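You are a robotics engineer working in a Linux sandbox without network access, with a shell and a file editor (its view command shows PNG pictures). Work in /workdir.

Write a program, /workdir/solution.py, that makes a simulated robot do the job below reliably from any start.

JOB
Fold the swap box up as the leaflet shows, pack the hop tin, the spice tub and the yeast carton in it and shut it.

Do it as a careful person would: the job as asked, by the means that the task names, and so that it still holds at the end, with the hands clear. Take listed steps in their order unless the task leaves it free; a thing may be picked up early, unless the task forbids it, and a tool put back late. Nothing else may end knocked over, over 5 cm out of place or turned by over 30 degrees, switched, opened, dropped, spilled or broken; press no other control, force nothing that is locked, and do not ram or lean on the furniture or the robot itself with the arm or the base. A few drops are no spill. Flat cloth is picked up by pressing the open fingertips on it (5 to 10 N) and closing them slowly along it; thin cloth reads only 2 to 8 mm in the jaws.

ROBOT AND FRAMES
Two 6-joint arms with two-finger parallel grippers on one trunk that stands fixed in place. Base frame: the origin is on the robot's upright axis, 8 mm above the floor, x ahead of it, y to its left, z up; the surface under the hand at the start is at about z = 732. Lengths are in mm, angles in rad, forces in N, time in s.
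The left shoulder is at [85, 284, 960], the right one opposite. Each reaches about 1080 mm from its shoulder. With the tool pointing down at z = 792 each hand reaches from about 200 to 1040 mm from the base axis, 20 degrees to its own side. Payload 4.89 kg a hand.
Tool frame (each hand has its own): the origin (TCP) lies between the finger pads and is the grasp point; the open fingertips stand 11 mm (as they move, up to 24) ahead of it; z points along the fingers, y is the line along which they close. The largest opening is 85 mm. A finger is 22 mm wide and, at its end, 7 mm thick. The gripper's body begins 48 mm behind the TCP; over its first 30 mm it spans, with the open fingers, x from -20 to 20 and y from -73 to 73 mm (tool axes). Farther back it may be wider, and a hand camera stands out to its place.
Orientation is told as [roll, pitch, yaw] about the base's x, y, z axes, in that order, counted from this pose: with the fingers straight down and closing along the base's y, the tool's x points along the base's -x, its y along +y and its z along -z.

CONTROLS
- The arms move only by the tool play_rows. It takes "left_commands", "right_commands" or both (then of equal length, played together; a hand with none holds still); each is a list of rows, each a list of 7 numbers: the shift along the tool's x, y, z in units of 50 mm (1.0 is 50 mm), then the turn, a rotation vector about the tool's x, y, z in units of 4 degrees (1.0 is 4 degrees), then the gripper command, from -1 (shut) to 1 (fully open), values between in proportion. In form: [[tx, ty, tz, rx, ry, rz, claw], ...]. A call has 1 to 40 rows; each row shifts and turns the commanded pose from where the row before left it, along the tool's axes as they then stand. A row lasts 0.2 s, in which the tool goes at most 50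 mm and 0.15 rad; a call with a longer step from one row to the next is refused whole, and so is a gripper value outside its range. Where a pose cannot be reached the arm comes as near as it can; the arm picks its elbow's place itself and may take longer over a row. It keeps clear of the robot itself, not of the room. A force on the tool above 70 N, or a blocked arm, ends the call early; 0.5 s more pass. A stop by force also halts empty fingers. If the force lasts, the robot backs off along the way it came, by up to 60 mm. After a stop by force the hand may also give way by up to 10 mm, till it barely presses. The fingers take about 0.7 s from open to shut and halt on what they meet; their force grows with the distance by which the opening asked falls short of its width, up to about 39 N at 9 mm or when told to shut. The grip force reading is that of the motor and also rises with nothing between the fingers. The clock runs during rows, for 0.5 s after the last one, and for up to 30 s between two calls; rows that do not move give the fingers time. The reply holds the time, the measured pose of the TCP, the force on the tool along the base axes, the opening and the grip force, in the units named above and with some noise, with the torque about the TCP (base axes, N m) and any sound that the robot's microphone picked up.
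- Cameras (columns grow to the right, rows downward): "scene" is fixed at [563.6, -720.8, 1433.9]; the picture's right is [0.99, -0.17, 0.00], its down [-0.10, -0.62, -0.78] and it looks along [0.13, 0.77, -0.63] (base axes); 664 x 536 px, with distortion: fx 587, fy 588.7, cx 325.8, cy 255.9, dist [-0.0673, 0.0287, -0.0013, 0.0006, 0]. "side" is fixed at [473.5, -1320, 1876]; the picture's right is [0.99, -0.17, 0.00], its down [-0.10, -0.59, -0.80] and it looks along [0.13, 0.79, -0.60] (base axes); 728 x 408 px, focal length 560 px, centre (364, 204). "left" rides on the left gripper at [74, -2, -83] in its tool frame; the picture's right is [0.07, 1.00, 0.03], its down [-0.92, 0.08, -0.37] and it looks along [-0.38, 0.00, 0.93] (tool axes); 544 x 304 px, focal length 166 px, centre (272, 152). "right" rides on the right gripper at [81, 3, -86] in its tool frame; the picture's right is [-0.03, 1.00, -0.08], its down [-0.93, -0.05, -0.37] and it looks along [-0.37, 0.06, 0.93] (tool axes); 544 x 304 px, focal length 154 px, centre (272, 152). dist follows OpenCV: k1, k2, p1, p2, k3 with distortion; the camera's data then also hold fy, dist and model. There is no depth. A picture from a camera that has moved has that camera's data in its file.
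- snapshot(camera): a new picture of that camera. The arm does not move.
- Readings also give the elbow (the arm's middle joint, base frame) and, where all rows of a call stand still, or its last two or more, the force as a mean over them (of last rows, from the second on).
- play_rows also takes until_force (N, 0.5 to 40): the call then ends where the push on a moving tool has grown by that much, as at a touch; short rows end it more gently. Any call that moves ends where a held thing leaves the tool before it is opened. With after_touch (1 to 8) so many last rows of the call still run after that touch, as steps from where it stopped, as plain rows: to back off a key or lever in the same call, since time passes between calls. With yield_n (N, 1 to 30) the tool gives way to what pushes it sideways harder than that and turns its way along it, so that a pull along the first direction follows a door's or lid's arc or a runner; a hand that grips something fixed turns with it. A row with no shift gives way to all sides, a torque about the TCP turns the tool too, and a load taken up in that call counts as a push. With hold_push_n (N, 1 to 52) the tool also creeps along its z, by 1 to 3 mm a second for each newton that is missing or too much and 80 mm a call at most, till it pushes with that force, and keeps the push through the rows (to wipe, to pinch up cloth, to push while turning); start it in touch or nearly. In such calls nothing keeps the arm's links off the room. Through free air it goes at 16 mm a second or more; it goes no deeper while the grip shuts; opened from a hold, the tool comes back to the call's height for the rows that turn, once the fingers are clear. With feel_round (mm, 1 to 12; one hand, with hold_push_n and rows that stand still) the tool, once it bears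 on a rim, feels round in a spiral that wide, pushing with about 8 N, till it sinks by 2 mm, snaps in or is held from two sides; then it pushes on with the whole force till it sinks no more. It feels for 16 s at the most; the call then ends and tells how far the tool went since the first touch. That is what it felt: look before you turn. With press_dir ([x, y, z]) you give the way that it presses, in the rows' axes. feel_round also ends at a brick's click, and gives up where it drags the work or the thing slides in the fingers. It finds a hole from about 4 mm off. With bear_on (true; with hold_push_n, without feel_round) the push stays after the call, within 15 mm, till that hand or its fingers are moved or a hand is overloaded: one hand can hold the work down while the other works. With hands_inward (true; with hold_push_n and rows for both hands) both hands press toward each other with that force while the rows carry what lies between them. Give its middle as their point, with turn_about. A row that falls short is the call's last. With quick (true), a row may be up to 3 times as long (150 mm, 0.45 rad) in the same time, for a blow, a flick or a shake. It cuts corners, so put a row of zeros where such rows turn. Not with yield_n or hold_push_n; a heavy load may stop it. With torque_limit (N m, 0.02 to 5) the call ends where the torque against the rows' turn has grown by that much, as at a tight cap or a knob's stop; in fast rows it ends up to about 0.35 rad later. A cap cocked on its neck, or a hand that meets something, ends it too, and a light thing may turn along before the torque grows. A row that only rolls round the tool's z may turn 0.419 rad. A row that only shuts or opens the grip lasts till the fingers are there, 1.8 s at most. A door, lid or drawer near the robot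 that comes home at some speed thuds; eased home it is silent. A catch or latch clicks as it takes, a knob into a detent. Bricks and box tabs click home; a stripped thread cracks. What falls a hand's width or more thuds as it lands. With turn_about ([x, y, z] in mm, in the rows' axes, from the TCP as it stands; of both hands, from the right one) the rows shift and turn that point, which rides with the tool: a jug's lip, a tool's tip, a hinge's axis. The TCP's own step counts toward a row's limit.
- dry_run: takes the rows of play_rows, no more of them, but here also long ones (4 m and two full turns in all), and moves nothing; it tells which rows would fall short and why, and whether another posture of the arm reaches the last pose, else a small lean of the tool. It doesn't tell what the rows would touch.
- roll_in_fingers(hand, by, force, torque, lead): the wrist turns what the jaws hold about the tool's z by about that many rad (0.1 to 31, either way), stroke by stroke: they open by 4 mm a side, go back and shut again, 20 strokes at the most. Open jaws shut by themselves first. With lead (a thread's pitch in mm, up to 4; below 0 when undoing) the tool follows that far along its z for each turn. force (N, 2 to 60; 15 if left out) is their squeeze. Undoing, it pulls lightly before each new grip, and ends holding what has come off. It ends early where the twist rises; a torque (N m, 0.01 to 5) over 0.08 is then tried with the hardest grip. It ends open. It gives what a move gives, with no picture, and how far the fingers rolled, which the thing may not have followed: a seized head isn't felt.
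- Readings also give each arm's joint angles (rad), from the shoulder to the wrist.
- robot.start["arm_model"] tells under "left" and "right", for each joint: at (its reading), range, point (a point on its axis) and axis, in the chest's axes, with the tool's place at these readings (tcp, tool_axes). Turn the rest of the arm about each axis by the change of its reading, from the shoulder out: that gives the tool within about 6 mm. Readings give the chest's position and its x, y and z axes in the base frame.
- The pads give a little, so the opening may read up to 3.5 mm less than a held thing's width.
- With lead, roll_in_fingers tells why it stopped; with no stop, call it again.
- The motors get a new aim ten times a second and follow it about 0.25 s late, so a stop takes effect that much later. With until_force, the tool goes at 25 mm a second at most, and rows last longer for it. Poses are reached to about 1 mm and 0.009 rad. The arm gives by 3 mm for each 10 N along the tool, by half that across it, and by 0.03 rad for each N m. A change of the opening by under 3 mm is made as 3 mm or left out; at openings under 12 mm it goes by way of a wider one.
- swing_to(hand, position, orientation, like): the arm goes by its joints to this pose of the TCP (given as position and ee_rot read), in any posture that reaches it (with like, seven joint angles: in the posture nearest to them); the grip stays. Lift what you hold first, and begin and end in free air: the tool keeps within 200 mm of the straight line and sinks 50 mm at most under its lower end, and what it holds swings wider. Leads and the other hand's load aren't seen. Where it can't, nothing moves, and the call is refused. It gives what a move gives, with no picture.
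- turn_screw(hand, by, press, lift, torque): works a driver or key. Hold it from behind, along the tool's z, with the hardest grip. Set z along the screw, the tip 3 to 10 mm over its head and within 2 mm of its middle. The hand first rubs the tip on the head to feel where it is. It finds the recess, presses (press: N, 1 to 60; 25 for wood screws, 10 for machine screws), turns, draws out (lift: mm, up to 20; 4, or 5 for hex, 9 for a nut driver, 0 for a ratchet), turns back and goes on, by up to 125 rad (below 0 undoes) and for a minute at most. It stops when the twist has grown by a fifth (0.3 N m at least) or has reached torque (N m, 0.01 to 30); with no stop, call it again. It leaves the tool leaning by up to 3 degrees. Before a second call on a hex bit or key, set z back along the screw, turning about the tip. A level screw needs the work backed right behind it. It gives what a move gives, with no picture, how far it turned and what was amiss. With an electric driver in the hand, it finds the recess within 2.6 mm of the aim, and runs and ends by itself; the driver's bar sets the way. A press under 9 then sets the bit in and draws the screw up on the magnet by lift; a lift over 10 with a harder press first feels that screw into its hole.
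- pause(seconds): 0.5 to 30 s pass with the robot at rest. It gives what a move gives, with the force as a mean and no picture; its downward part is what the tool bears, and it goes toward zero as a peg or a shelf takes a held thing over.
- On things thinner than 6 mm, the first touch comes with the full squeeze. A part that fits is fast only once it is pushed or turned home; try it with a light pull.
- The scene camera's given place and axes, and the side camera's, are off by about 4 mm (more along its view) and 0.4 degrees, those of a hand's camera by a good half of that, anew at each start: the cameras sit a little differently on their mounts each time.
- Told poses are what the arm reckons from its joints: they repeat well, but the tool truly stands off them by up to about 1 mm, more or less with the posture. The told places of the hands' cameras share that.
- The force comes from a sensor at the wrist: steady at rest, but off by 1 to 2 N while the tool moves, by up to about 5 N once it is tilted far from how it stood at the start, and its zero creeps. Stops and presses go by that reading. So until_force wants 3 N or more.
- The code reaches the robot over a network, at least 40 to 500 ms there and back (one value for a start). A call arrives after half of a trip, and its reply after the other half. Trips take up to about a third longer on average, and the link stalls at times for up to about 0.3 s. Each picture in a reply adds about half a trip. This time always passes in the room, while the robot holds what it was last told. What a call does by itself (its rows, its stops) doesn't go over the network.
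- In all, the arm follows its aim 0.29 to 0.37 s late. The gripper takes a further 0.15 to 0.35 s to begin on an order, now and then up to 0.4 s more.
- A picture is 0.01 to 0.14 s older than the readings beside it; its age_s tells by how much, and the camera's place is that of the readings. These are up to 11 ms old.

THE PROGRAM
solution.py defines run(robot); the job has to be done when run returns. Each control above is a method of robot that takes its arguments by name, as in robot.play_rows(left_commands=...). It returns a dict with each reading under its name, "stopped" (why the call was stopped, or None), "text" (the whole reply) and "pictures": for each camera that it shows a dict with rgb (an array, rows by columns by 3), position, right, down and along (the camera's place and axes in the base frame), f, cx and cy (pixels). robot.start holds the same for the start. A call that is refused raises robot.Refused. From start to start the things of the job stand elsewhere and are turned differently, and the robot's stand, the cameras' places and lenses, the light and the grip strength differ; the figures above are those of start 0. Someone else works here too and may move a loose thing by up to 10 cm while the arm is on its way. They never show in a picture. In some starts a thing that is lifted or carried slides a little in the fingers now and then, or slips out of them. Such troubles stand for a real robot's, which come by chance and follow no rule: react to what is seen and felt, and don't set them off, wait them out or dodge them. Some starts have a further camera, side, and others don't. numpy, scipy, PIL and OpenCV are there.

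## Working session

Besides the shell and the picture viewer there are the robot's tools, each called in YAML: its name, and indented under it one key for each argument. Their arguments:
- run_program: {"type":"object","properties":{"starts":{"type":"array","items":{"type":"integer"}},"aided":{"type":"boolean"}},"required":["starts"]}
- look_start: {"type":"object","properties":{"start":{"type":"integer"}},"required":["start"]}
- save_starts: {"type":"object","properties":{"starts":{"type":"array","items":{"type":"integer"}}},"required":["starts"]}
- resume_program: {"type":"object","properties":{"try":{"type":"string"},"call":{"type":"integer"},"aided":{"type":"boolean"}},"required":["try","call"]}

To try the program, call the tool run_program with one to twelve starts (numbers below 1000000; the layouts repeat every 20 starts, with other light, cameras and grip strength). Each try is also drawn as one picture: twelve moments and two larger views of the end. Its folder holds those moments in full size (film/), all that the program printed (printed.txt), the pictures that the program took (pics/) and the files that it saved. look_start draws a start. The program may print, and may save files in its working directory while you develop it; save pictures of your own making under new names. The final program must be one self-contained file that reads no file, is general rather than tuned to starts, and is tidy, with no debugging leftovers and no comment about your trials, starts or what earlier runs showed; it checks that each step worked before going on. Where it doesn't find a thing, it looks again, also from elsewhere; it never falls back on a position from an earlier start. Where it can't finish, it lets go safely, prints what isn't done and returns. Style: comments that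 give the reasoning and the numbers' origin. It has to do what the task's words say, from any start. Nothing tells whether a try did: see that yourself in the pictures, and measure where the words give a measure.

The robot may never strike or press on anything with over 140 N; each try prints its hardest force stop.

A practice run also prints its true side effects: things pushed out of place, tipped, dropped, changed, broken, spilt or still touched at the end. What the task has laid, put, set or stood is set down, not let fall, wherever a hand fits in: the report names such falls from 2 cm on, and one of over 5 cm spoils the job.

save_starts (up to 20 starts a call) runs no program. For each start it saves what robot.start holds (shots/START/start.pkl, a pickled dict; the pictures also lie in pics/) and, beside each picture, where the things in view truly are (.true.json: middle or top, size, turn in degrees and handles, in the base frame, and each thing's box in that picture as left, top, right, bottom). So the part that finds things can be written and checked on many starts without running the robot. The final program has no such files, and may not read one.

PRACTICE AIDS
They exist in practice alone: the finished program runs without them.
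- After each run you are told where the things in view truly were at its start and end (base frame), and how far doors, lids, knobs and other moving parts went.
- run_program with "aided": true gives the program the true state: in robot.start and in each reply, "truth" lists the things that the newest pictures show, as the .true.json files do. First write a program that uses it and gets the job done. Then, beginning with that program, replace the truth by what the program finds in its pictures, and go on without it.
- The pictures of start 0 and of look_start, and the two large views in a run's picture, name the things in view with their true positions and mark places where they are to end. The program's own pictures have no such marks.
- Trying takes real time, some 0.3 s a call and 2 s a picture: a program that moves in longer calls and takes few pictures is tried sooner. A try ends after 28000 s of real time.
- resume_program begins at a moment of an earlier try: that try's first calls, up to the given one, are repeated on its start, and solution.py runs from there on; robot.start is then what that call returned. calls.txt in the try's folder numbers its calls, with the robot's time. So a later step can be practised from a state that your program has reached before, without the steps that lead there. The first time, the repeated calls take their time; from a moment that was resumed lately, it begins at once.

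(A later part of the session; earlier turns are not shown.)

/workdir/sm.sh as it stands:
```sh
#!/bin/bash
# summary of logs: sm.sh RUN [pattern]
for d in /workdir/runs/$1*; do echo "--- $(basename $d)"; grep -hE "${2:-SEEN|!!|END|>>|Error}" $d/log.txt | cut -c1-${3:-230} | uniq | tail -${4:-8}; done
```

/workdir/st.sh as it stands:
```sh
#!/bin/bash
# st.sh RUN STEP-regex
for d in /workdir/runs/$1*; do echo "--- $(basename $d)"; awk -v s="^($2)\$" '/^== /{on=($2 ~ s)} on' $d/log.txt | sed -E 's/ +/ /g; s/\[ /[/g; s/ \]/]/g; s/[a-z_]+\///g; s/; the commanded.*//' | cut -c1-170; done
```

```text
start 104: the program ran to its end; ended at 710 s after 303 calls; force stops 0; side effects: none; picture: runs/050_start104/film.png
truly, at the start (base frame, mm): swap box middle [587.0, 218.0, 740.0], turned -158.0 degrees; hop tin middle [579.0, -231.0, 750.0], turned -29.0 degrees; swap box inside top [588.0, 216.0, 742.0], turned -158.0 degrees; spice tub middle [414.0, 458.0, 751.0], turned -161.0 degrees; yeast carton middle [639.0, 656.0, 749.0], turned 153.0 degrees; swap box right back ear middle [522.0, 76.0, 740.0], turned to 0.0 degrees (shut 90.0, open 0.0); swap box right lid wing middle [571.0, -19.0, 740.0], turned to 0.0 degrees (shut 90.0, open 0.0); swap box inner wall middle [525.0, 374.0, 740.0], turned to -0.0 degrees (shut 90.0, open 0.0); swap box wall top middle [536.0, 346.0, 740.0], turned to -0.0 degrees (shut 90.0, open 0.0); swap box right side middle [482.0, 176.0, 740.0], turned to -0.0 degrees (shut 90.0, open 0.0); swap box right front ear middle [442.0, 276.0, 740.0], turned to -0.0 degrees (shut 90.0, open 0.0); swap box front wall middle [547.0, 319.0, 740.0], turned to -0.0 degrees (shut 90.0, open 0.0); swap box back wall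 middle [627.0, 117.0, 740.0], turned to -0.0 degrees (shut 90.0, open 0.0); swap box lid middle [665.0, 22.0, 740.0], turned to 0.0 degrees (shut 90.0, open 0.0); swap box left front ear middle [652.0, 360.0, 740.0], turned to -0.0 degrees (shut 90.0, open 0.0); swap box lid flap middle [702.0, -70.0, 740.0], turned to 0.0 degrees (shut 90.0, open 0.0)
truly, at the end (base frame, mm): swap box middle [573.0, 313.0, 740.0], turned -173.0 degrees; hop tin middle [610.0, 325.0, 753.0], turned -23.0 degrees; swap box inside top [573.0, 311.0, 742.0], turned -173.0 degrees; spice tub middle [529.0, 312.0, 754.0], turned -162.0 degrees; yeast carton middle [576.0, 263.0, 752.0], turned -174.0 degrees; swap box lid flap middle [602.0, 69.0, 888.0], turned to 39.4 degrees (shut 90.0, open 0.0); swap box wall top middle [564.0, 391.0, 793.0], turned to 93.8 degrees (shut 90.0, open 0.0); swap box right lid wing middle [514.0, 130.0, 832.0], turned to 95.2 degrees (shut 90.0, open 0.0); swap box right side middle [487.0, 303.0, 767.0], turned to 90.2 degrees (shut 90.0, open 0.0); swap box inner wall middle [564.0, 387.0, 767.0], turned to 85.4 degrees (shut 90.0, open 0.0); swap box right back ear middle [526.0, 227.0, 767.0], turned to 86.2 degrees (shut 90.0, open 0.0); swap box left lid wing middle [673.0, 149.0, 832.0], turned to 94.7 degrees (shut 90.0, open 0.0); swap box left side middle [659.0, 323.0, 767.0], turned to 89.7 degrees (shut 90.0, open 0.0); swap box front wall middle [563.0, 394.0, 767.0], turned to 89.5 degrees (shut 90.0, open 0.0); swap box left back ear middle [640.0, 239.0, 767.0], turned to 83.9 degrees (shut 90.0, open 0.0); swap box lid middle [595.0, 129.0, 815.0], turned to 16.5 degrees (shut 90.0, open 0.0)
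truly, parts that move: swap box right back ear turns from 90 (shut) to 0 (open) degrees: 0 at the start, -51.7 to 148.8 on the way, 86.2 at the end; swap box right lid wing turns from 90 (shut) to 0 (open) degrees: 0 at the start, 0 to 161.3 on the way, 95.2 at the end; swap box inner wall turns from 90 (shut) to 0 (open) degrees: -0 at the start, -0 to 110.3 on the way, 85.4 at the end; swap box wall top turns from 90 (shut) to 0 (open) degrees: -0 at the start, -0 to 97.5 on the way, 93.8 at the end; swap box right side turns from 90 (shut) to 0 (open) degrees: -0 at the start, -0 to 152.8 on the way, 90.2 at the end; swap box right front ear turns from 90 (shut) to 0 (open) degrees: -0 at the start, -51.7 to 146.8 on the way, 89.6 at the end; swap box front wall turns from 90 (shut) to 0 (open) degrees: -0 at the start, -0 to 90.6 on the way, 89.5 at the end; swap box back wall turns from 90 (shut) to 0 (open) degrees: -0 at the start, -0.1 to 65.2 on the way, 54.6 at the end

start 105: the program ran to its end; ended at 650 s after 290 calls; force stops 0; side effects: none; picture: runs/050_start105/film.png
truly, at the start (base frame, mm): swap box middle [542.0, 6.0, 736.0], turned -25.0 degrees; hop tin middle [634.0, 414.0, 747.0], turned 8.0 degrees; swap box inside top [542.0, 8.0, 738.0], turned -25.0 degrees; spice tub middle [701.0, -253.0, 746.0], turned -43.0 degrees; yeast carton middle [537.0, 519.0, 745.0], turned -12.0 degrees; swap box right front ear middle [598.0, -139.0, 736.0], turned to -0.0 degrees (shut 90.0, open 0.0); swap box wall top middle [483.0, -119.0, 736.0], turned to -0.0 degrees (shut 90.0, open 0.0); swap box inner wall middle [471.0, -146.0, 736.0], turned to -0.0 degrees (shut 90.0, open 0.0); swap box left lid wing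 middle [540.0, 244.0, 736.0], turned to 0.0 degrees (shut 90.0, open 0.0); swap box front wall middle [496.0, -92.0, 736.0], turned to -0.0 degrees (shut 90.0, open 0.0); swap box lid flap middle [673.0, 287.0, 736.0], turned to 0.0 degrees (shut 90.0, open 0.0); disc case middle [729.0, 650.0, 797.0], turned 145.0 degrees; swap box right side middle [644.0, -42.0, 736.0], turned to -0.0 degrees (shut 90.0, open 0.0); swap box lid middle [631.0, 198.0, 736.0], turned to 0.0 degrees (shut 90.0, open 0.0); swap box left front ear middle [394.0, -43.0, 736.0], turned to -0.0 degrees (shut 90.0, open 0.0); swap box left back ear middle [485.0, 152.0, 736.0], turned to 0.0 degrees (shut 90.0, open 0.0)
truly, at the end (base frame, mm): swap box middle [581.0, 16.0, 736.0], turned 12.0 degrees; hop tin middle [620.0, 16.0, 750.0], turned 21.0 degrees; swap box inside top [581.0, 18.0, 738.0], turned 12.0 degrees; spice tub middle [544.0, -2.0, 749.0], turned -31.0 degrees; yeast carton middle [571.0, 62.0, 748.0], turned 12.0 degrees; swap box wall top middle [598.0, -61.0, 789.0], turned to 94.4 degrees (shut 90.0, open 0.0); swap box front wall middle [599.0, -64.0, 763.0], turned to 89.5 degrees (shut 90.0, open 0.0); swap box back wall middle [564.0, 97.0, 763.0], turned to 87.8 degrees (shut 90.0, open 0.0); swap box inner wall middle [597.0, -57.0, 763.0], turned to 84.8 degrees (shut 90.0, open 0.0); swap box lid flap middle [596.0, -52.0, 761.0], turned to 85.0 degrees (shut 90.0, open 0.0); swap box right front ear middle [654.0, -48.0, 763.0], turned to 89.6 degrees (shut 90.0, open 0.0); swap box left front ear middle [542.0, -73.0, 763.0], turned to 89.6 degrees (shut 90.0, open 0.0); swap box left back ear middle [509.0, 81.0, 763.0], turned to 89.5 degrees (shut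 90.0, open 0.0); swap box right back ear middle [620.0, 105.0, 763.0], turned to 89.5 degrees (shut 90.0, open 0.0); swap box lid middle [580.0, 23.0, 786.0], turned to 94.7 degrees (shut 90.0, open 0.0); swap box left lid wing middle [502.0, 4.0, 766.0], turned to 95.1 degrees (shut 90.0, open 0.0)
truly, parts that move: swap box right front ear turns from 90 (shut) to 0 (open) degrees: -0 at the start, -45.8 to 145.7 on the way, 89.6 at the end; swap box wall top turns from 90 (shut) to 0 (open) degrees: -0 at the start, -0 to 98 on the way, 94.4 at the end; swap box inner wall turns from 90 (shut) to 0 (open) degrees: -0 at the start, -1.5 to 111.2 on the way, 84.8 at the end; swap box left lid wing turns from 90 (shut) to 0 (open) degrees: 0 at the start, 0 to 161.7 on the way, 95.1 at the end; swap box front wall turns from 90 (shut) to 0 (open) degrees: -0 at the start, -0 to 90.6 on the way, 89.5 at the end; swap box lid flap turns from 90 (shut) to 0 (open) degrees: 0 at the start, 0 to 100.4 on the way, 85 at the end; swap box right side turns from 90 (shut) to 0 (open) degrees: -0 at the start, -0 to 151.3 on the way, 90 at the end; swap box lid turns from 90 (shut) to 0 (open) degrees: 0 at the start, 0 to 94.7 on the way, 94.7 at the end

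start 106: the program ran to its end; ended at 654 s after 280 calls; force stops 0; side effects: none; picture: runs/050_start106/film.png
truly, at the start (base frame, mm): swap box middle [788.0, 97.0, 745.0], turned -178.0 degrees; hop tin middle [788.0, -437.0, 755.0], turned -143.0 degrees; swap box inside top [788.0, 95.0, 747.0], turned -178.0 degrees; spice tub middle [699.0, 404.0, 754.0], turned -45.0 degrees; yeast carton middle [831.0, 387.0, 754.0], turned 122.0 degrees; screen cleaner middle [712.0, 559.0, 814.0], turned -47.0 degrees; swap box inner wall middle [782.0, 264.0, 745.0], turned to -0.0 degrees (shut 90.0, open 0.0); swap box wall top middle [783.0, 235.0, 745.0], turned to -0.0 degrees (shut 90.0, open 0.0); swap box right front ear middle [671.0, 201.0, 745.0], turned to -0.0 degrees (shut 90.0, open 0.0); swap box front wall middle [784.0, 205.0, 745.0], turned to -0.0 degrees (shut 90.0, open 0.0); swap box right lid wing middle [692.0, -121.0, 745.0], turned to 0.0 degrees (shut 90.0, open 0.0); swap box right back ear middle [678.0, -14.0, 745.0], turned to 0.0 degrees (shut 90.0, open 0.0); swap box left front ear middle [897.0, 208.0, 745.0], turned to -0.0 degrees (shut 90.0, open 0.0); swap box right side middle [674.0, 93.0, 745.0], turned to -0.0 degrees (shut 90.0, open 0.0); swap box lid flap middle [797.0, -213.0, 745.0], turned to 0.0 degrees (shut 90.0, open 0.0); swap box lid middle [794.0, -114.0, 745.0], turned to 0.0 degrees (shut 90.0, open 0.0)
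truly, at the end (base frame, mm): swap box middle [697.0, 99.0, 745.0], turned -177.0 degrees; hop tin middle [733.0, 110.0, 758.0], turned -140.0 degrees; swap box inside top [697.0, 97.0, 747.0], turned -177.0 degrees; spice tub middle [655.0, 107.0, 757.0], turned -42.0 degrees; yeast carton middle [699.0, 54.0, 757.0], turned -177.0 degrees; swap box wall top middle [693.0, 177.0, 798.0], turned to 94.2 degrees (shut 90.0, open 0.0); swap box front wall middle [693.0, 180.0, 772.0], turned to 89.5 degrees (shut 90.0, open 0.0); swap box back wall middle [701.0, 16.0, 772.0], turned to 87.8 degrees (shut 90.0, open 0.0); swap box inner wall middle [693.0, 173.0, 771.0], turned to 85.1 degrees (shut 90.0, open 0.0); swap box lid flap middle [693.0, 169.0, 769.0], turned to 85.0 degrees (shut 90.0, open 0.0); swap box left front ear middle [750.0, 180.0, 772.0], turned to 89.6 degrees (shut 90.0, open 0.0); swap box right front ear middle [636.0, 174.0, 772.0], turned to 89.6 degrees (shut 90.0, open 0.0); swap box right back ear middle [643.0, 18.0, 772.0], turned to 89.5 degrees (shut 90.0, open 0.0); swap box left back ear middle [758.0, 23.0, 772.0], turned to 89.5 degrees (shut 90.0, open 0.0); swap box lid middle [697.0, 92.0, 795.0], turned to 94.7 degrees (shut 90.0, open 0.0); swap box right lid wing middle [617.0, 90.0, 774.0], turned to 95.1 degrees (shut 90.0, open 0.0)
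truly, parts that move: swap box inner wall turns from 90 (shut) to 0 (open) degrees: -0 at the start, -1.4 to 110.8 on the way, 85.1 at the end; swap box wall top turns from 90 (shut) to 0 (open) degrees: -0 at the start, -0 to 98.1 on the way, 94.2 at the end; swap box right front ear turns from 90 (shut) to 0 (open) degrees: -0 at the start, -55 to 147.2 on the way, 89.6 at the end; swap box front wall turns from 90 (shut) to 0 (open) degrees: -0 at the start, -0 to 90.7 on the way, 89.5 at the end; swap box right lid wing turns from 90 (shut) to 0 (open) degrees: 0 at the start, 0 to 161.7 on the way, 95.1 at the end; swap box right back ear turns from 90 (shut) to 0 (open) degrees: 0 at the start, -55 to 146.9 on the way, 89.5 at the end; swap box left front ear turns from 90 (shut) to 0 (open) degrees: -0 at the start, -41.2 to 144.2 on the way, 89.6 at the end; swap box right side turns from 90 (shut) to 0 (open) degrees: -0 at the start, -0 to 153.7 on the way, 90 at the end

start 107: the program ran to its end; ended at 756 s after 331 calls; force stops 0; side effects: none; picture: runs/050_start107/film.png
truly, at the start (base frame, mm): swap box middle [654.0, -229.0, 749.0], turned 31.0 degrees; hop tin middle [907.0, 168.0, 758.0], turned 85.0 degrees; swap box inside top [653.0, -228.0, 750.0], turned 31.0 degrees; spice tub middle [515.0, -501.0, 757.0], turned -171.0 degrees; yeast carton middle [712.0, 118.0, 757.0], turned -27.0 degrees; swap box right lid wing middle [630.0, 7.0, 749.0], turned to 0.0 degrees (shut 90.0, open 0.0); swap box lid middle [544.0, -49.0, 749.0], turned to -0.0 degrees (shut 90.0, open 0.0); swap box right back ear middle [694.0, -79.0, 749.0], turned to 0.0 degrees (shut 90.0, open 0.0); swap box lid flap middle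 [493.0, 35.0, 749.0], turned to 0.0 degrees (shut 90.0, open 0.0); swap box left front ear middle [613.0, -380.0, 749.0], turned to -0.0 degrees (shut 90.0, open 0.0); swap box left side middle [557.0, -288.0, 749.0], turned to 0.0 degrees (shut 90.0, open 0.0); swap box back wall middle [597.0, -137.0, 749.0], turned to -0.0 degrees (shut 90.0, open 0.0); swap box front wall middle [710.0, -322.0, 749.0], turned to -0.0 degrees (shut 90.0, open 0.0); swap box wall top middle [726.0, -347.0, 749.0], turned to -0.0 degrees (shut 90.0, open 0.0); swap box inner wall middle [741.0, -372.0, 749.0], turned to -0.0 degrees (shut 90.0, open 0.0); swap box left back ear middle [501.0, -196.0, 749.0], turned to 0.0 degrees (shut 90.0, open 0.0)
truly, at the end (base frame, mm): swap box middle [656.0, -132.0, 749.0], turned -5.0 degrees; hop tin middle [697.0, -144.0, 761.0], turned 167.0 degrees; swap box inside top [656.0, -130.0, 750.0], turned -5.0 degrees; spice tub middle [615.0, -137.0, 760.0], turned -175.0 degrees; yeast carton middle [663.0, -84.0, 760.0], turned -5.0 degrees; swap box wall top middle [650.0, -210.0, 802.0], turned to 94.7 degrees (shut 90.0, open 0.0); swap box back wall middle [663.0, -50.0, 775.0], turned to 87.8 degrees (shut 90.0, open 0.0); swap box front wall middle [649.0, -214.0, 775.0], turned to 89.5 degrees (shut 90.0, open 0.0); swap box inner wall middle [650.0, -206.0, 775.0], turned to 84.5 degrees (shut 90.0, open 0.0); swap box lid flap middle [650.0, -202.0, 773.0], turned to 85.0 degrees (shut 90.0, open 0.0); swap box left front ear middle [593.0, -205.0, 775.0], turned to 89.6 degrees (shut 90.0, open 0.0); swap box right front ear middle [707.0, -215.0, 775.0], turned to 89.6 degrees (shut 90.0, open 0.0); swap box left back ear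 middle [606.0, -49.0, 775.0], turned to 89.5 degrees (shut 90.0, open 0.0); swap box right back ear middle [720.0, -59.0, 775.0], turned to 89.5 degrees (shut 90.0, open 0.0); swap box lid middle [657.0, -125.0, 798.0], turned to 94.7 degrees (shut 90.0, open 0.0); swap box left lid wing middle [577.0, -121.0, 778.0], turned to 95.5 degrees (shut 90.0, open 0.0)
truly, parts that move: swap box right lid wing turns from 90 (shut) to 0 (open) degrees: 0 at the start, 0 to 161.2 on the way, 94.8 at the end; swap box lid turns from 90 (shut) to 0 (open) degrees: -0 at the start, -0 to 94.7 on the way, 94.7 at the end; swap box right back ear turns from 90 (shut) to 0 (open) degrees: 0 at the start, -41.3 to 145.2 on the way, 89.5 at the end; swap box lid flap turns from 90 (shut) to 0 (open) degrees: 0 at the start, 0 to 103.2 on the way, 85 at the end; swap box left front ear turns from 90 (shut) to 0 (open) degrees: -0 at the start, -46.4 to 146.6 on the way, 89.6 at the end; swap box left side turns from 90 (shut) to 0 (open) degrees: 0 at the start, 0 to 151.3 on the way, 89.9 at the end; swap box back wall turns from 90 (shut) to 0 (open) degrees: -0 at the start, -0.1 to 90.5 on the way, 87.8 at the end; swap box front wall turns from 90 (shut) to 0 (open) degrees: -0 at the start, -0 to 90.6 on the way, 89.5 at the end

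start 108: the program ran to its end; ended at 696 s after 275 calls; force stops 0; side effects: none; picture: runs/050_start108/film.png
truly, at the start (base frame, mm): swap box middle [550.0, 97.0, 746.0], turned 160.0 degrees; hop tin middle [654.0, 444.0, 756.0], turned -150.0 degrees; swap box inside top [549.0, 95.0, 747.0], turned 160.0 degrees; spice tub middle [498.0, -459.0, 755.0], turned 137.0 degrees; yeast carton middle [631.0, 365.0, 755.0], turned -114.0 degrees; swap box inner wall middle [608.0, 254.0, 746.0], turned to -0.0 degrees (shut 90.0, open 0.0); swap box wall top middle [597.0, 226.0, 746.0], turned to -0.0 degrees (shut 90.0, open 0.0); swap box left lid wing middle [572.0, -140.0, 746.0], turned to 0.0 degrees (shut 90.0, open 0.0); swap box front wall middle [587.0, 198.0, 746.0], turned to -0.0 degrees (shut 90.0, open 0.0); swap box lid middle [477.0, -102.0, 746.0], turned to 0.0 degrees (shut 90.0, open 0.0); swap box right front ear middle [481.0, 237.0, 746.0], turned to -0.0 degrees (shut 90.0, open 0.0); swap box lid flap middle [443.0, -194.0, 746.0], turned to 0.0 degrees (shut 90.0, open 0.0); swap box left back ear middle [619.0, -43.0, 746.0], turned to 0.0 degrees (shut 90.0, open 0.0); winter ale bottle middle [818.0, 504.0, 860.0], turned 159.0 degrees; swap box left front ear middle [693.0, 159.0, 746.0], turned to -0.0 degrees (shut 90.0, open 0.0); swap box back wall middle [513.0, -5.0, 746.0], turned to -0.0 degrees (shut 90.0, open 0.0)
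truly, at the end (base frame, mm): swap box middle [604.0, 52.0, 746.0], turned 176.0 degrees; hop tin middle [643.0, 58.0, 759.0], turned 162.0 degrees; spice tub middle [565.0, 64.0, 758.0], turned 133.0 degrees; yeast carton middle [601.0, 5.0, 758.0], turned 176.0 degrees; swap box wall top middle [609.0, 130.0, 799.0], turned to 94.4 degrees (shut 90.0, open 0.0); swap box front wall middle [609.0, 134.0, 773.0], turned to 89.5 degrees (shut 90.0, open 0.0); swap box back wall middle [598.0, -30.0, 773.0], turned to 87.8 degrees (shut 90.0, open 0.0); swap box inner wall middle [609.0, 127.0, 772.0], turned to 84.8 degrees (shut 90.0, open 0.0); swap box lid flap middle [609.0, 122.0, 770.0], turned to 85.0 degrees (shut 90.0, open 0.0); swap box right front ear middle [552.0, 134.0, 772.0], turned to 89.6 degrees (shut 90.0, open 0.0); swap box right back ear middle [542.0, -22.0, 772.0], turned to 89.5 degrees (shut 90.0, open 0.0); swap box left back ear middle [656.0, -30.0, 773.0], turned to 89.5 degrees (shut 90.0, open 0.0); swap box lid middle [603.0, 45.0, 796.0], turned to 94.7 degrees (shut 90.0, open 0.0); swap box right lid wing middle [524.0, 53.0, 775.0], turned to 95.2 degrees (shut 90.0, open 0.0); swap box left lid wing middle [683.0, 42.0, 775.0], turned to 95.4 degrees (shut 90.0, open 0.0); swap box left side middle [690.0, 46.0, 773.0], turned to 89.8 degrees (shut 90.0, open 0.0)
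truly, parts that move: swap box inner wall turns from 90 (shut) to 0 (open) degrees: -0 at the start, -1.4 to 111.4 on the way, 84.8 at the end; swap box wall top turns from 90 (shut) to 0 (open) degrees: -0 at the start, -0 to 97.4 on the way, 94.4 at the end; swap box left lid wing turns from 90 (shut) to 0 (open) degrees: 0 at the start, 0 to 162 on the way, 95.4 at the end; swap box front wall turns from 90 (shut) to 0 (open) degrees: -0 at the start, -0 to 90.5 on the way, 89.5 at the end; swap box lid turns from 90 (shut) to 0 (open) degrees: 0 at the start, 0 to 94.7 on the way, 94.7 at the end; swap box right front ear turns from 90 (shut) to 0 (open) degrees: -0 at the start, -54 to 148.2 on the way, 89.6 at the end; swap box lid flap turns from 90 (shut) to 0 (open) degrees: 0 at the start, 0 to 99.3 on the way, 85 at the end; swap box left back ear turns from 90 (shut) to 0 (open) degrees: 0 at the start, -52.3 to 145.3 on the way, 89.5 at the end

start 109: the program ran to its end; ended at 776 s after 303 calls; force stops 0; side effects: none; picture: runs/050_start109/film.png
truly, at the start (base frame, mm): swap box middle [573.0, 107.0, 744.0], turned 180.0 degrees; hop tin middle [662.0, -287.0, 752.0], turned 64.0 degrees; swap box inside top [573.0, 105.0, 745.0], turned 180.0 degrees; spice tub middle [723.0, 284.0, 754.0], turned 62.0 degrees; yeast carton middle [584.0, 375.0, 753.0], turned -66.0 degrees; swap box left lid wing middle [675.0, -108.0, 744.0], turned to 0.0 degrees (shut 90.0, open 0.0); swap box lid middle [572.0, -105.0, 744.0], turned to 0.0 degrees (shut 90.0, open 0.0); swap box left back ear middle [686.0, -1.0, 744.0], turned to 0.0 degrees (shut 90.0, open 0.0); swap box lid flap middle [572.0, -203.0, 744.0],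 turned to 0.0 degrees (shut 90.0, open 0.0); swap box back wall middle [573.0, -2.0, 744.0], turned to -0.0 degrees (shut 90.0, open 0.0); swap box right lid wing middle [470.0, -107.0, 744.0], turned to 0.0 degrees (shut 90.0, open 0.0); swap box left side middle [686.0, 106.0, 744.0], turned to -0.0 degrees (shut 90.0, open 0.0); swap box right back ear middle [460.0, 0.0, 744.0], turned to 0.0 degrees (shut 90.0, open 0.0); swap box inner wall middle [574.0, 274.0, 744.0], turned to -0.0 degrees (shut 90.0, open 0.0); winter ale bottle middle [835.0, 510.0, 858.0], turned 62.0 degrees; swap box wall top middle [574.0, 245.0, 744.0], turned to -0.0 degrees (shut 90.0, open 0.0)
truly, at the end (base frame, mm): swap box middle [632.0, -4.0, 744.0], turned -174.0 degrees; hop tin middle [672.0, 8.0, 755.0], turned 70.0 degrees; swap box inside top [632.0, -6.0, 745.0], turned -174.0 degrees; spice tub middle [589.0, -1.0, 757.0], turned 68.0 degrees; yeast carton middle [638.0, -52.0, 756.0], turned 7.0 degrees; swap box wall top middle [623.0, 74.0, 796.0], turned to 93.7 degrees (shut 90.0, open 0.0); swap box front wall middle [623.0, 77.0, 770.0], turned to 89.5 degrees (shut 90.0, open 0.0); swap box back wall middle [641.0, -86.0, 770.0], turned to 87.8 degrees (shut 90.0, open 0.0); swap box inner wall middle [624.0, 70.0, 770.0], turned to 85.5 degrees (shut 90.0, open 0.0); swap box lid flap middle [624.0, 66.0, 768.0], turned to 85.0 degrees (shut 90.0, open 0.0); swap box left front ear middle [680.0, 80.0, 770.0], turned to 89.6 degrees (shut 90.0, open 0.0); swap box right front ear middle [566.0, 68.0, 770.0], turned to 89.6 degrees (shut 90.0, open 0.0); swap box left back ear middle [697.0, -76.0, 770.0], turned to 89.5 degrees (shut 90.0, open 0.0);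 swap box right back ear middle [583.0, -88.0, 770.0], turned to 89.5 degrees (shut 90.0, open 0.0); swap box lid middle [633.0, -11.0, 793.0], turned to 94.7 degrees (shut 90.0, open 0.0); swap box left lid wing middle [712.0, 0.0, 773.0], turned to 94.8 degrees (shut 90.0, open 0.0)
truly, parts that move: swap box left lid wing turns from 90 (shut) to 0 (open) degrees: 0 at the start, 0 to 161 on the way, 94.8 at the end; swap box lid turns from 90 (shut) to 0 (open) degrees: 0 at the start, 0 to 94.7 on the way, 94.7 at the end; swap box left back ear turns from 90 (shut) to 0 (open) degrees: 0 at the start, -39.4 to 146.3 on the way, 89.5 at the end; swap box lid flap turns from 90 (shut) to 0 (open) degrees: 0 at the start, 0 to 100.5 on the way, 85 at the end; swap box back wall turns from 90 (shut) to 0 (open) degrees: -0 at the start, -0.1 to 90.5 on the way, 87.8 at the end; swap box right lid wing turns from 90 (shut) to 0 (open) degrees: 0 at the start, 0 to 160.4 on the way, 94.8 at the end; swap box left side turns from 90 (shut) to 0 (open) degrees: -0 at the start, -0 to 149.6 on the way, 89.7 at the end; swap box right back ear turns from 90 (shut) to 0 (open) degrees: 0 at the start, -52.6 to 147.2 on the way, 89.5 at the end

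start 117: the program ran to its end; ended at 649 s after 285 calls; force stops 0; side effects: none; picture: runs/050_start117/film.png
truly, at the start (base frame, mm): swap box middle [470.0, 146.0, 743.0], turned -164.0 degrees; hop tin middle [484.0, -231.0, 753.0], turned -18.0 degrees; swap box inside top [471.0, 145.0, 744.0], turned -164.0 degrees; spice tub middle [440.0, 473.0, 753.0], turned 88.0 degrees; yeast carton middle [324.0, 394.0, 751.0], turned -31.0 degrees; swap box back wall middle [500.0, 42.0, 743.0], turned to -0.0 degrees (shut 90.0, open 0.0); swap box left back ear middle [608.0, 73.0, 743.0], turned to 0.0 degrees (shut 90.0, open 0.0); swap box left lid wing middle [627.0, -33.0, 743.0], turned to 0.0 degrees (shut 90.0, open 0.0); swap box lid middle [527.0, -57.0, 743.0], turned to 0.0 degrees (shut 90.0, open 0.0); swap box left side middle [579.0, 177.0, 743.0], turned to -0.0 degrees (shut 90.0, open 0.0); swap box right back ear middle [391.0, 12.0, 743.0], turned to 0.0 degrees (shut 90.0, open 0.0); swap box right lid wing middle [430.0, -88.0, 743.0], turned to 0.0 degrees (shut 90.0, open 0.0); swap box lid flap middle [554.0, -152.0, 743.0], turned to 0.0 degrees (shut 90.0, open 0.0); swap box right side middle [361.0, 116.0, 743.0], turned to -0.0 degrees (shut 90.0, open 0.0); swap box front wall middle [441.0, 250.0, 743.0], turned to -0.0 degrees (shut 90.0, open 0.0); swap box left front ear middle [550.0, 280.0, 743.0], turned to -0.0 degrees (shut 90.0, open 0.0)
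truly, at the end (base frame, mm): swap box middle [560.0, 199.0, 743.0], turned -179.0 degrees; hop tin middle [596.0, 210.0, 756.0], turned -11.0 degrees; swap box inside top [560.0, 197.0, 744.0], turned -179.0 degrees; spice tub middle [518.0, 208.0, 756.0], turned 89.0 degrees; yeast carton middle [562.0, 153.0, 754.0], turned 1.0 degrees; swap box wall top middle [559.0, 278.0, 796.0], turned to 94.8 degrees (shut 90.0, open 0.0); swap box front wall middle [559.0, 281.0, 769.0], turned to 89.5 degrees (shut 90.0, open 0.0); swap box back wall middle [561.0, 116.0, 769.0], turned to 87.8 degrees (shut 90.0, open 0.0); swap box inner wall middle [559.0, 274.0, 769.0], turned to 84.4 degrees (shut 90.0, open 0.0); swap box lid flap middle [559.0, 269.0, 767.0], turned to 85.0 degrees (shut 90.0, open 0.0); swap box right front ear middle [502.0, 277.0, 769.0], turned to 89.6 degrees (shut 90.0, open 0.0); swap box left front ear middle [616.0, 278.0, 769.0], turned to 89.6 degrees (shut 90.0, open 0.0); swap box right back ear middle [504.0, 120.0, 769.0], turned to 89.5 degrees (shut 90.0, open 0.0); swap box left back ear middle [618.0, 121.0, 769.0], turned to 89.5 degrees (shut 90.0, open 0.0); swap box lid middle [560.0, 192.0, 792.0], turned to 94.7 degrees (shut 90.0, open 0.0); swap box right lid wing middle [480.0, 193.0, 772.0], turned to 95.4 degrees (shut 90.0, open 0.0)
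truly, parts that move: swap box back wall turns from 90 (shut) to 0 (open) degrees: -0 at the start, -0.1 to 90.5 on the way, 87.8 at the end; swap box left back ear turns from 90 (shut) to 0 (open) degrees: 0 at the start, -45 to 146 on the way, 89.5 at the end; swap box left lid wing turns from 90 (shut) to 0 (open) degrees: 0 at the start, 0 to 159.1 on the way, 93.8 at the end; swap box lid turns from 90 (shut) to 0 (open) degrees: 0 at the start, 0 to 94.7 on the way, 94.7 at the end; swap box left side turns from 90 (shut) to 0 (open) degrees: -0 at the start, -0 to 151.1 on the way, 90 at the end; swap box right back ear turns from 90 (shut) to 0 (open) degrees: 0 at the start, -54.4 to 149.1 on the way, 89.5 at the end; swap box right lid wing turns from 90 (shut) to 0 (open) degrees: 0 at the start, 0 to 162.1 on the way, 95.4 at the end; swap box lid flap turns from 90 (shut) to 0 (open) degrees: 0 at the start, 0 to 99.7 on the way, 85 at the end

start 119: the program ran to its end; ended at 731 s after 333 calls; force stops 0; side effects: none; picture: runs/050_start119/film.png
truly, at the start (base frame, mm): swap box middle [654.0, -30.0, 751.0], turned 177.0 degrees; hop tin middle [478.0, 47.0, 762.0], turned 48.0 degrees; swap box inside top [654.0, -32.0, 753.0], turned 177.0 degrees; spice tub middle [676.0, 255.0, 761.0], turned 149.0 degrees; yeast carton middle [559.0, -450.0, 760.0], turned -34.0 degrees; swap box left lid wing middle [746.0, -249.0, 751.0], turned to 0.0 degrees (shut 90.0, open 0.0); swap box lid flap middle [639.0, -339.0, 751.0], turned to 0.0 degrees (shut 90.0, open 0.0); swap box lid middle [644.0, -241.0, 751.0], turned to 0.0 degrees (shut 90.0, open 0.0); swap box right front ear middle [547.0, 83.0, 751.0],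 turned to -0.0 degrees (shut 90.0, open 0.0); swap box inner wall middle [663.0, 137.0, 751.0], turned to -0.0 degrees (shut 90.0, open 0.0); swap box wall top middle [661.0, 108.0, 751.0], turned to -0.0 degrees (shut 90.0, open 0.0); swap box left back ear middle [762.0, -143.0, 751.0], turned to 0.0 degrees (shut 90.0, open 0.0); swap box front wall middle [660.0, 78.0, 751.0], turned to -0.0 degrees (shut 90.0, open 0.0); swap box back wall middle [649.0, -138.0, 751.0], turned to -0.0 degrees (shut 90.0, open 0.0); swap box right lid wing middle [541.0, -239.0, 751.0], turned to 0.0 degrees (shut 90.0, open 0.0); swap box right side middle [541.0, -24.0, 751.0], turned to -0.0 degrees (shut 90.0, open 0.0)
truly, at the end (base frame, mm): swap box middle [627.0, -48.0, 751.0], turned -166.0 degrees; hop tin middle [664.0, -29.0, 765.0], turned 64.0 degrees; swap box inside top [628.0, -50.0, 753.0], turned -166.0 degrees; spice tub middle [586.0, -49.0, 764.0], turned 162.0 degrees; yeast carton middle [638.0, -93.0, 763.0], turned 14.0 degrees; swap box wall top middle [608.0, 28.0, 804.0], turned to 94.3 degrees (shut 90.0, open 0.0); swap box front wall middle [607.0, 31.0, 778.0], turned to 89.5 degrees (shut 90.0, open 0.0); swap box back wall middle [648.0, -129.0, 778.0], turned to 87.8 degrees (shut 90.0, open 0.0); swap box inner wall middle [609.0, 24.0, 778.0], turned to 84.9 degrees (shut 90.0, open 0.0); swap box lid flap middle [610.0, 20.0, 776.0], turned to 85.0 degrees (shut 90.0, open 0.0); swap box left front ear middle [664.0, 42.0, 778.0], turned to 89.6 degrees (shut 90.0, open 0.0); swap box right front ear middle [553.0, 14.0, 778.0], turned to 89.6 degrees (shut 90.0, open 0.0); swap box left back ear middle [702.0, -110.0, 778.0], turned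 to 89.5 degrees (shut 90.0, open 0.0); swap box right back ear middle [591.0, -139.0, 778.0], turned to 89.5 degrees (shut 90.0, open 0.0); swap box lid middle [629.0, -55.0, 801.0], turned to 94.7 degrees (shut 90.0, open 0.0); swap box right lid wing middle [552.0, -72.0, 781.0], turned to 97.3 degrees (shut 90.0, open 0.0)
truly, parts that move: swap box left lid wing turns from 90 (shut) to 0 (open) degrees: 0 at the start, 0 to 161 on the way, 95 at the end; swap box lid flap turns from 90 (shut) to 0 (open) degrees: 0 at the start, 0 to 102.1 on the way, 85 at the end; swap box lid turns from 90 (shut) to 0 (open) degrees: 0 at the start, 0 to 94.7 on the way, 94.7 at the end; swap box right front ear turns from 90 (shut) to 0 (open) degrees: -0 at the start, -45.3 to 147.6 on the way, 89.6 at the end; swap box inner wall turns from 90 (shut) to 0 (open) degrees: -0 at the start, -0 to 111.3 on the way, 84.9 at the end; swap box wall top turns from 90 (shut) to 0 (open) degrees: -0 at the start, -0 to 97.9 on the way, 94.3 at the end; swap box left back ear turns from 90 (shut) to 0 (open) degrees: 0 at the start, -34.9 to 146.4 on the way, 89.5 at the end; swap box front wall turns from 90 (shut) to 0 (open) degrees: -0 at the start, -0 to 90.7 on the way, 89.5 at the end
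```

```bash
cd /workdir; ./sm.sh 050 '!!|END|>> [^hs]|thud|force|Error|Not done' 210 7
```

```text
--- 050_start100
END t=712 real=1016 bw=88 fbe=90 ffe=90 fs=90 fwg=95 f=85 fw=90 iw=85 l=95 nbe=90 nfe=90 ns=90 nwg=95 wt=94 hop [-39.  -9.  12.] t0 spi [ 42. -10.  12.] t0 yea [-0. 47. 11.] t0
--- 050_start101
END t=705 real=990 bw=88 fbe=90 ffe=90 fs=90 fwg=96 f=85 fw=90 iw=85 l=95 nbe=90 nfe=90 ns=90 nwg=95 wt=94 hop [-39.  -9.  13.] t0 spi [42. -8. 13.] t0 yea [-1. 48. 12.] t0
--- 050_start102
END t=763 real=1142 bw=88 fbe=90 ffe=90 fs=90 fwg=96 f=85 fw=90 iw=85 l=95 nbe=90 nfe=90 ns=90 nwg=96 wt=94 hop [-38.  -9.  12.] t0 spi [41. -9. 12.] t0 yea [ 1. 46. 12.] t0
--- 050_start104
!! SETBACK the flap was not felt
!! SETBACK the box is not where and as it should be
Not done: shut the lid
END t=710 real=1084 bw=55 fbe=84 ffe=90 fs=90 fwg=95 f=39 fw=90 iw=85 l=16 nbe=86 nfe=90 ns=90 nwg=95 wt=94 hop [-38.  -7.  13.] t0 spi [44. -4. 14.] t0 yea [ 3. 50. 12.] t0
--- 050_start105
END t=650 real=962 bw=88 fbe=90 ffe=90 fs=90 fwg=95 f=85 fw=90 iw=85 l=95 nbe=90 nfe=90 ns=90 nwg=95 wt=94 hop [-38.  -8.  14.] t0 spi [ 40. -10.  13.] t0 yea [ 0. 47. 12.] t0
--- 050_start106
END t=654 real=983 bw=88 fbe=90 ffe=90 fs=90 fwg=94 f=85 fw=90 iw=85 l=95 nbe=90 nfe=90 ns=90 nwg=95 wt=94 hop [-37.  -9.  13.] t0 spi [ 42. -10.  12.] t0 yea [ 0. 45. 12.] t0
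--- 050_start107
   >> left hand out of reach, approached as far as the arm can: row 14 (row 14: joint 3 at its end (1 is at the shoulder); short by 9.0 mm and 0.07 rad)
   >> left hand out of reach, approached as far as the arm can: row 1 (row 1: joint 3 at its end (1 is at the shoulder); short by 16.0 mm and 0.087 rad)
!! SETBACK out of reach
   >> left hand out of reach, approached as far as the arm can: row 5 (row 5: joint 3 at its end (1 is at the shoulder); short by 2.0 mm and 0.07 rad)
END t=756 real=1093 bw=88 fbe=90 ffe=90 fs=90 fwg=95 f=85 fw=90 iw=84 l=95 nbe=90 nfe=90 ns=90 nwg=96 wt=95 hop [-42.  -8.  12.] t0 spi [40. -9. 11.] t0 yea [-3. 48. 11.] t0
--- 050_start108
END t=696 real=1002 bw=88 fbe=90 ffe=90 fs=90 fwg=95 f=85 fw=90 iw=85 l=95 nbe=90 nfe=90 ns=90 nwg=95 wt=94 hop [-38.  -9.  13.] t0 spi [40. -9. 12.] t0 yea [-0. 47. 12.] t0
--- 050_start109
END t=775 real=1137 bw=88 fbe=90 ffe=90 fs=90 fwg=95 f=85 fw=90 iw=86 l=95 nbe=90 nfe=90 ns=90 nwg=95 wt=94 hop [-41.  -8.  11.] t0 spi [42. -7. 13.] t0 yea [-1. 48. 12.] t0
--- 050_start117
END t=649 real=989 bw=88 fbe=90 ffe=90 fs=90 fwg=94 f=85 fw=90 iw=84 l=95 nbe=90 nfe=90 ns=90 nwg=95 wt=95 hop [-36. -10.  13.] t0 spi [ 42. -10.  13.] t0 yea [-1. 46. 11.] t0
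--- 050_start119
END t=731 real=1026 bw=88 fbe=90 ffe=90 fs=90 fwg=95 f=85 fw=90 iw=85 l=95 nbe=90 nfe=90 ns=90 nwg=97 wt=94 hop [-40.  -9.  14.] t0 spi [40. -9. 13.] t0 yea [ 0. 46. 12.] t0
```

```bash
cd /workdir; ./st.sh 050_start104 '11|15' | grep -vE "press K|hold K|press F|hold F|look_d" | head -36; grep -h "back_wall K.* bw=" runs/050*/log.txt | sed -E 's/.*\] //' | tr '\n' ';' | cut -c1-900
```

```text
--- 050_start104
== 11 fold up the back wall #197 t=496
#202 513s back_wall K [0.8 165.3 197.2] [0.2 1.1 0.8] bw=45 fbe=86 f=47 BOX [-1.1 -3.4 0.7 0.1]
#203 517s back_wall K [1.1 56.6 205.7] [1.1 0.5 0.6] bw=65 fbe=88 nbe=88 BOX [-1.1 -3.4 0.7 0.1]
#204 521s back_wall K [1. 56.5 205.7] [0.7 0.4 0.4] BOX [-1.1 -3.4 0.7 0.1]
#205 525s back_wall K [-0.1 325.8 125.] [0.3 -0.2 -0.4] bw=28 fbe=84 f=40 nbe=86 BOX [-1.1 -3.4 0.7 0.1]
 SEEN 354 [-0.6 -3.9 0.7 0.3] fw 85/90 f 48/40 bw 31/28
== 15 shut the lid #274 t=654
 SEEN 370 [-0.4 -3.9 0.7 0.4] fw 85/90 nwg 100/95 fwg 100/95 f 51/40 bw 34/28 l 11/17
#278 663s lid F [-1.6 -71.7 69.9] [-0.4 0.1 -0.1] BOX [-0.4 -3.9 0.7 0.4]
#279 664s lid F [-0.9 -70.3 60.5] [-0.4 3.1 16.] BOX [-0.4 -3.9 0.7 0.4]
#284 677s lid K [-0.1 37.6 108.9] [-0.6 0.8 0.3] bw=55 fbe=87 l=26 nbe=88 BOX [-0. -96.5 0.7 0.4]
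#285 678s lid K [0.5 34.4 102.5] [-0.3 0.9 0.4] BOX [-0.6 -101.5 0.7 -0.6]
#286 684s lid K [-0. 55.2 66.] [-0.8 1.3 0.1] w70.4/0 bw=49 l=24 BOX [-2.7 -119.4 0.7 0.4]
#287 688s lid F [0.2 -123.4 91.2] [0.6 -0.9 0.5] BOX [-2.7 -119.4 0.7 0.4]
#288 689s lid K [0.3 53.8 63.5] [-0.7 1.1 0.3] w70.4/0 bw=50 BOX [-2.7 -119.4 0.7 0.4]
#289 693s lid F [-0.3 -80.1 59.] [0.3 -0.5 -0.1] BOX [-2.7 -119.4 0.7 0.4]
!! SETBACK the flap was not felt
shut the lid: the flap was not felt
#290 695s back_off F [0.5 -79.6 150.] [0.5 -0.1 0.3] K [0.7 53.5 149.8] [-1.2 0.9 -0.4] w70.4/0 bw=55 l=26 BOX [-2.8 -120.4 0.7 0.4]
== 15 shut the lid #290 t=695
 SEEN 47 [-2.8 -120.4 0.7 0.4] fw 85/90 nwg 100/95 fwg 100/95 f 51/39 bw 34/55 l 11/16
!! SETBACK the box is not where and as it should be
shut the lid: the box is not where and as it should be
#294 701s back_off F [0.4 -109.2 233.] [0.3 -0.1 -0.1] K [-0.1 249.8 233.8] [0.4 0.1 0.1] BOX [-2.8 -120.4 0.7 0.4]
== 15 shut the lid #294 t=701
 SEEN 44 [-2.8 -120.4 0.7 0.4] fw 85/90 nwg 100/95 fwg 100/95 f 51/39 bw 34/55 l 11/16
!! SETBACK the box is not where and as it should be
shut the lid: the box is not where and as it should be
#298 705s back_off F [0.4 -109.2 234.1] [-0.3 -0.1 0.2] K [0. 249.8 233.] [-0.2 -0.2 -0.3] BOX [-2.8 -120.4 0.7 0.4]
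== 15 shut the lid #298 t=705
 SEEN 48 [-2.8 -120.4 0.7 0.4] fw 85/90 nwg 100/95 fwg 100/95 f 51/39 bw 34/55 l 11/16
!! SETBACK the box is not where and as it should be
shut the lid: the box is not where and as it should be
#302 710s back_off F [0.2 -110.7 233.1] [0.2 0.1 0.1] K [-0. 249.7 234.1] [0. 0.3 -0.1] BOX [-2.8 -120.4 0.7 0.4]
Not done: shut the lid
bw=51 fbe=87 f=48 nbe=87;bw=76 fbe=89 f=50 nbe=89;bw=33 fbe=86 f=40 nbe=85;bw=51 fbe=87 f=47 nbe=87 BOX [-0.6 -2.   0.1  0.3];bw=76 fbe=89 nbe=89 BOX [-0.6 -2.   0.1  0.3];bw=33 fbe=86 f=40 nbe=86 BOX [-0.6 -2.   0.1  0.3];bw=48 fbe=87 f=47;bw=73 fbe=89 nbe=89;bw=31 fbe=85 f=40 nbe=86;bw=45 fbe=86 f=47 BOX [-1.1 -3.4  0.7  0.1];bw=65 fbe=88 nbe=88 BOX [-1.1 -3.4  0.7  0.1];bw=28 fbe=84 f=40 nbe=86 BOX [-1.1 -3.4  0.7  0.1];bw=48 fbe=87 f=47 nbe=87;bw=71 fbe=88;bw=30 fbe=85 f=40 nbe=86;bw=44 fbe=87 f=48 nbe=87;bw=66 fbe=88 nbe=88;bw=28 fbe=85 f=40 nbe=85;bw=48 fbe=87 f=49 nbe=87;bw=73 fbe=89 nbe=89;bw=31 fbe=85 f=40 nbe=85;bw=47 fbe=87 f=48;bw=70 fbe=88 nbe=88;bw=30 fbe=85 f=40 nbe=86;bw=50 fbe=87 f=46 nbe=87;bw=76 fbe=89 nbe=89;bw=34 fbe=85 f=39 nbe=86;bw=52 fbe=87 f=47;bw=77 fbe=89 nbe=89;bw=33 fbe=86 f=40 nbe=86;bw=47 fbe=87 f=48 nbe=87;bw=69 fbe=88 nbe=88;bw=29 fbe=85 f=40 nbe=85;
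```

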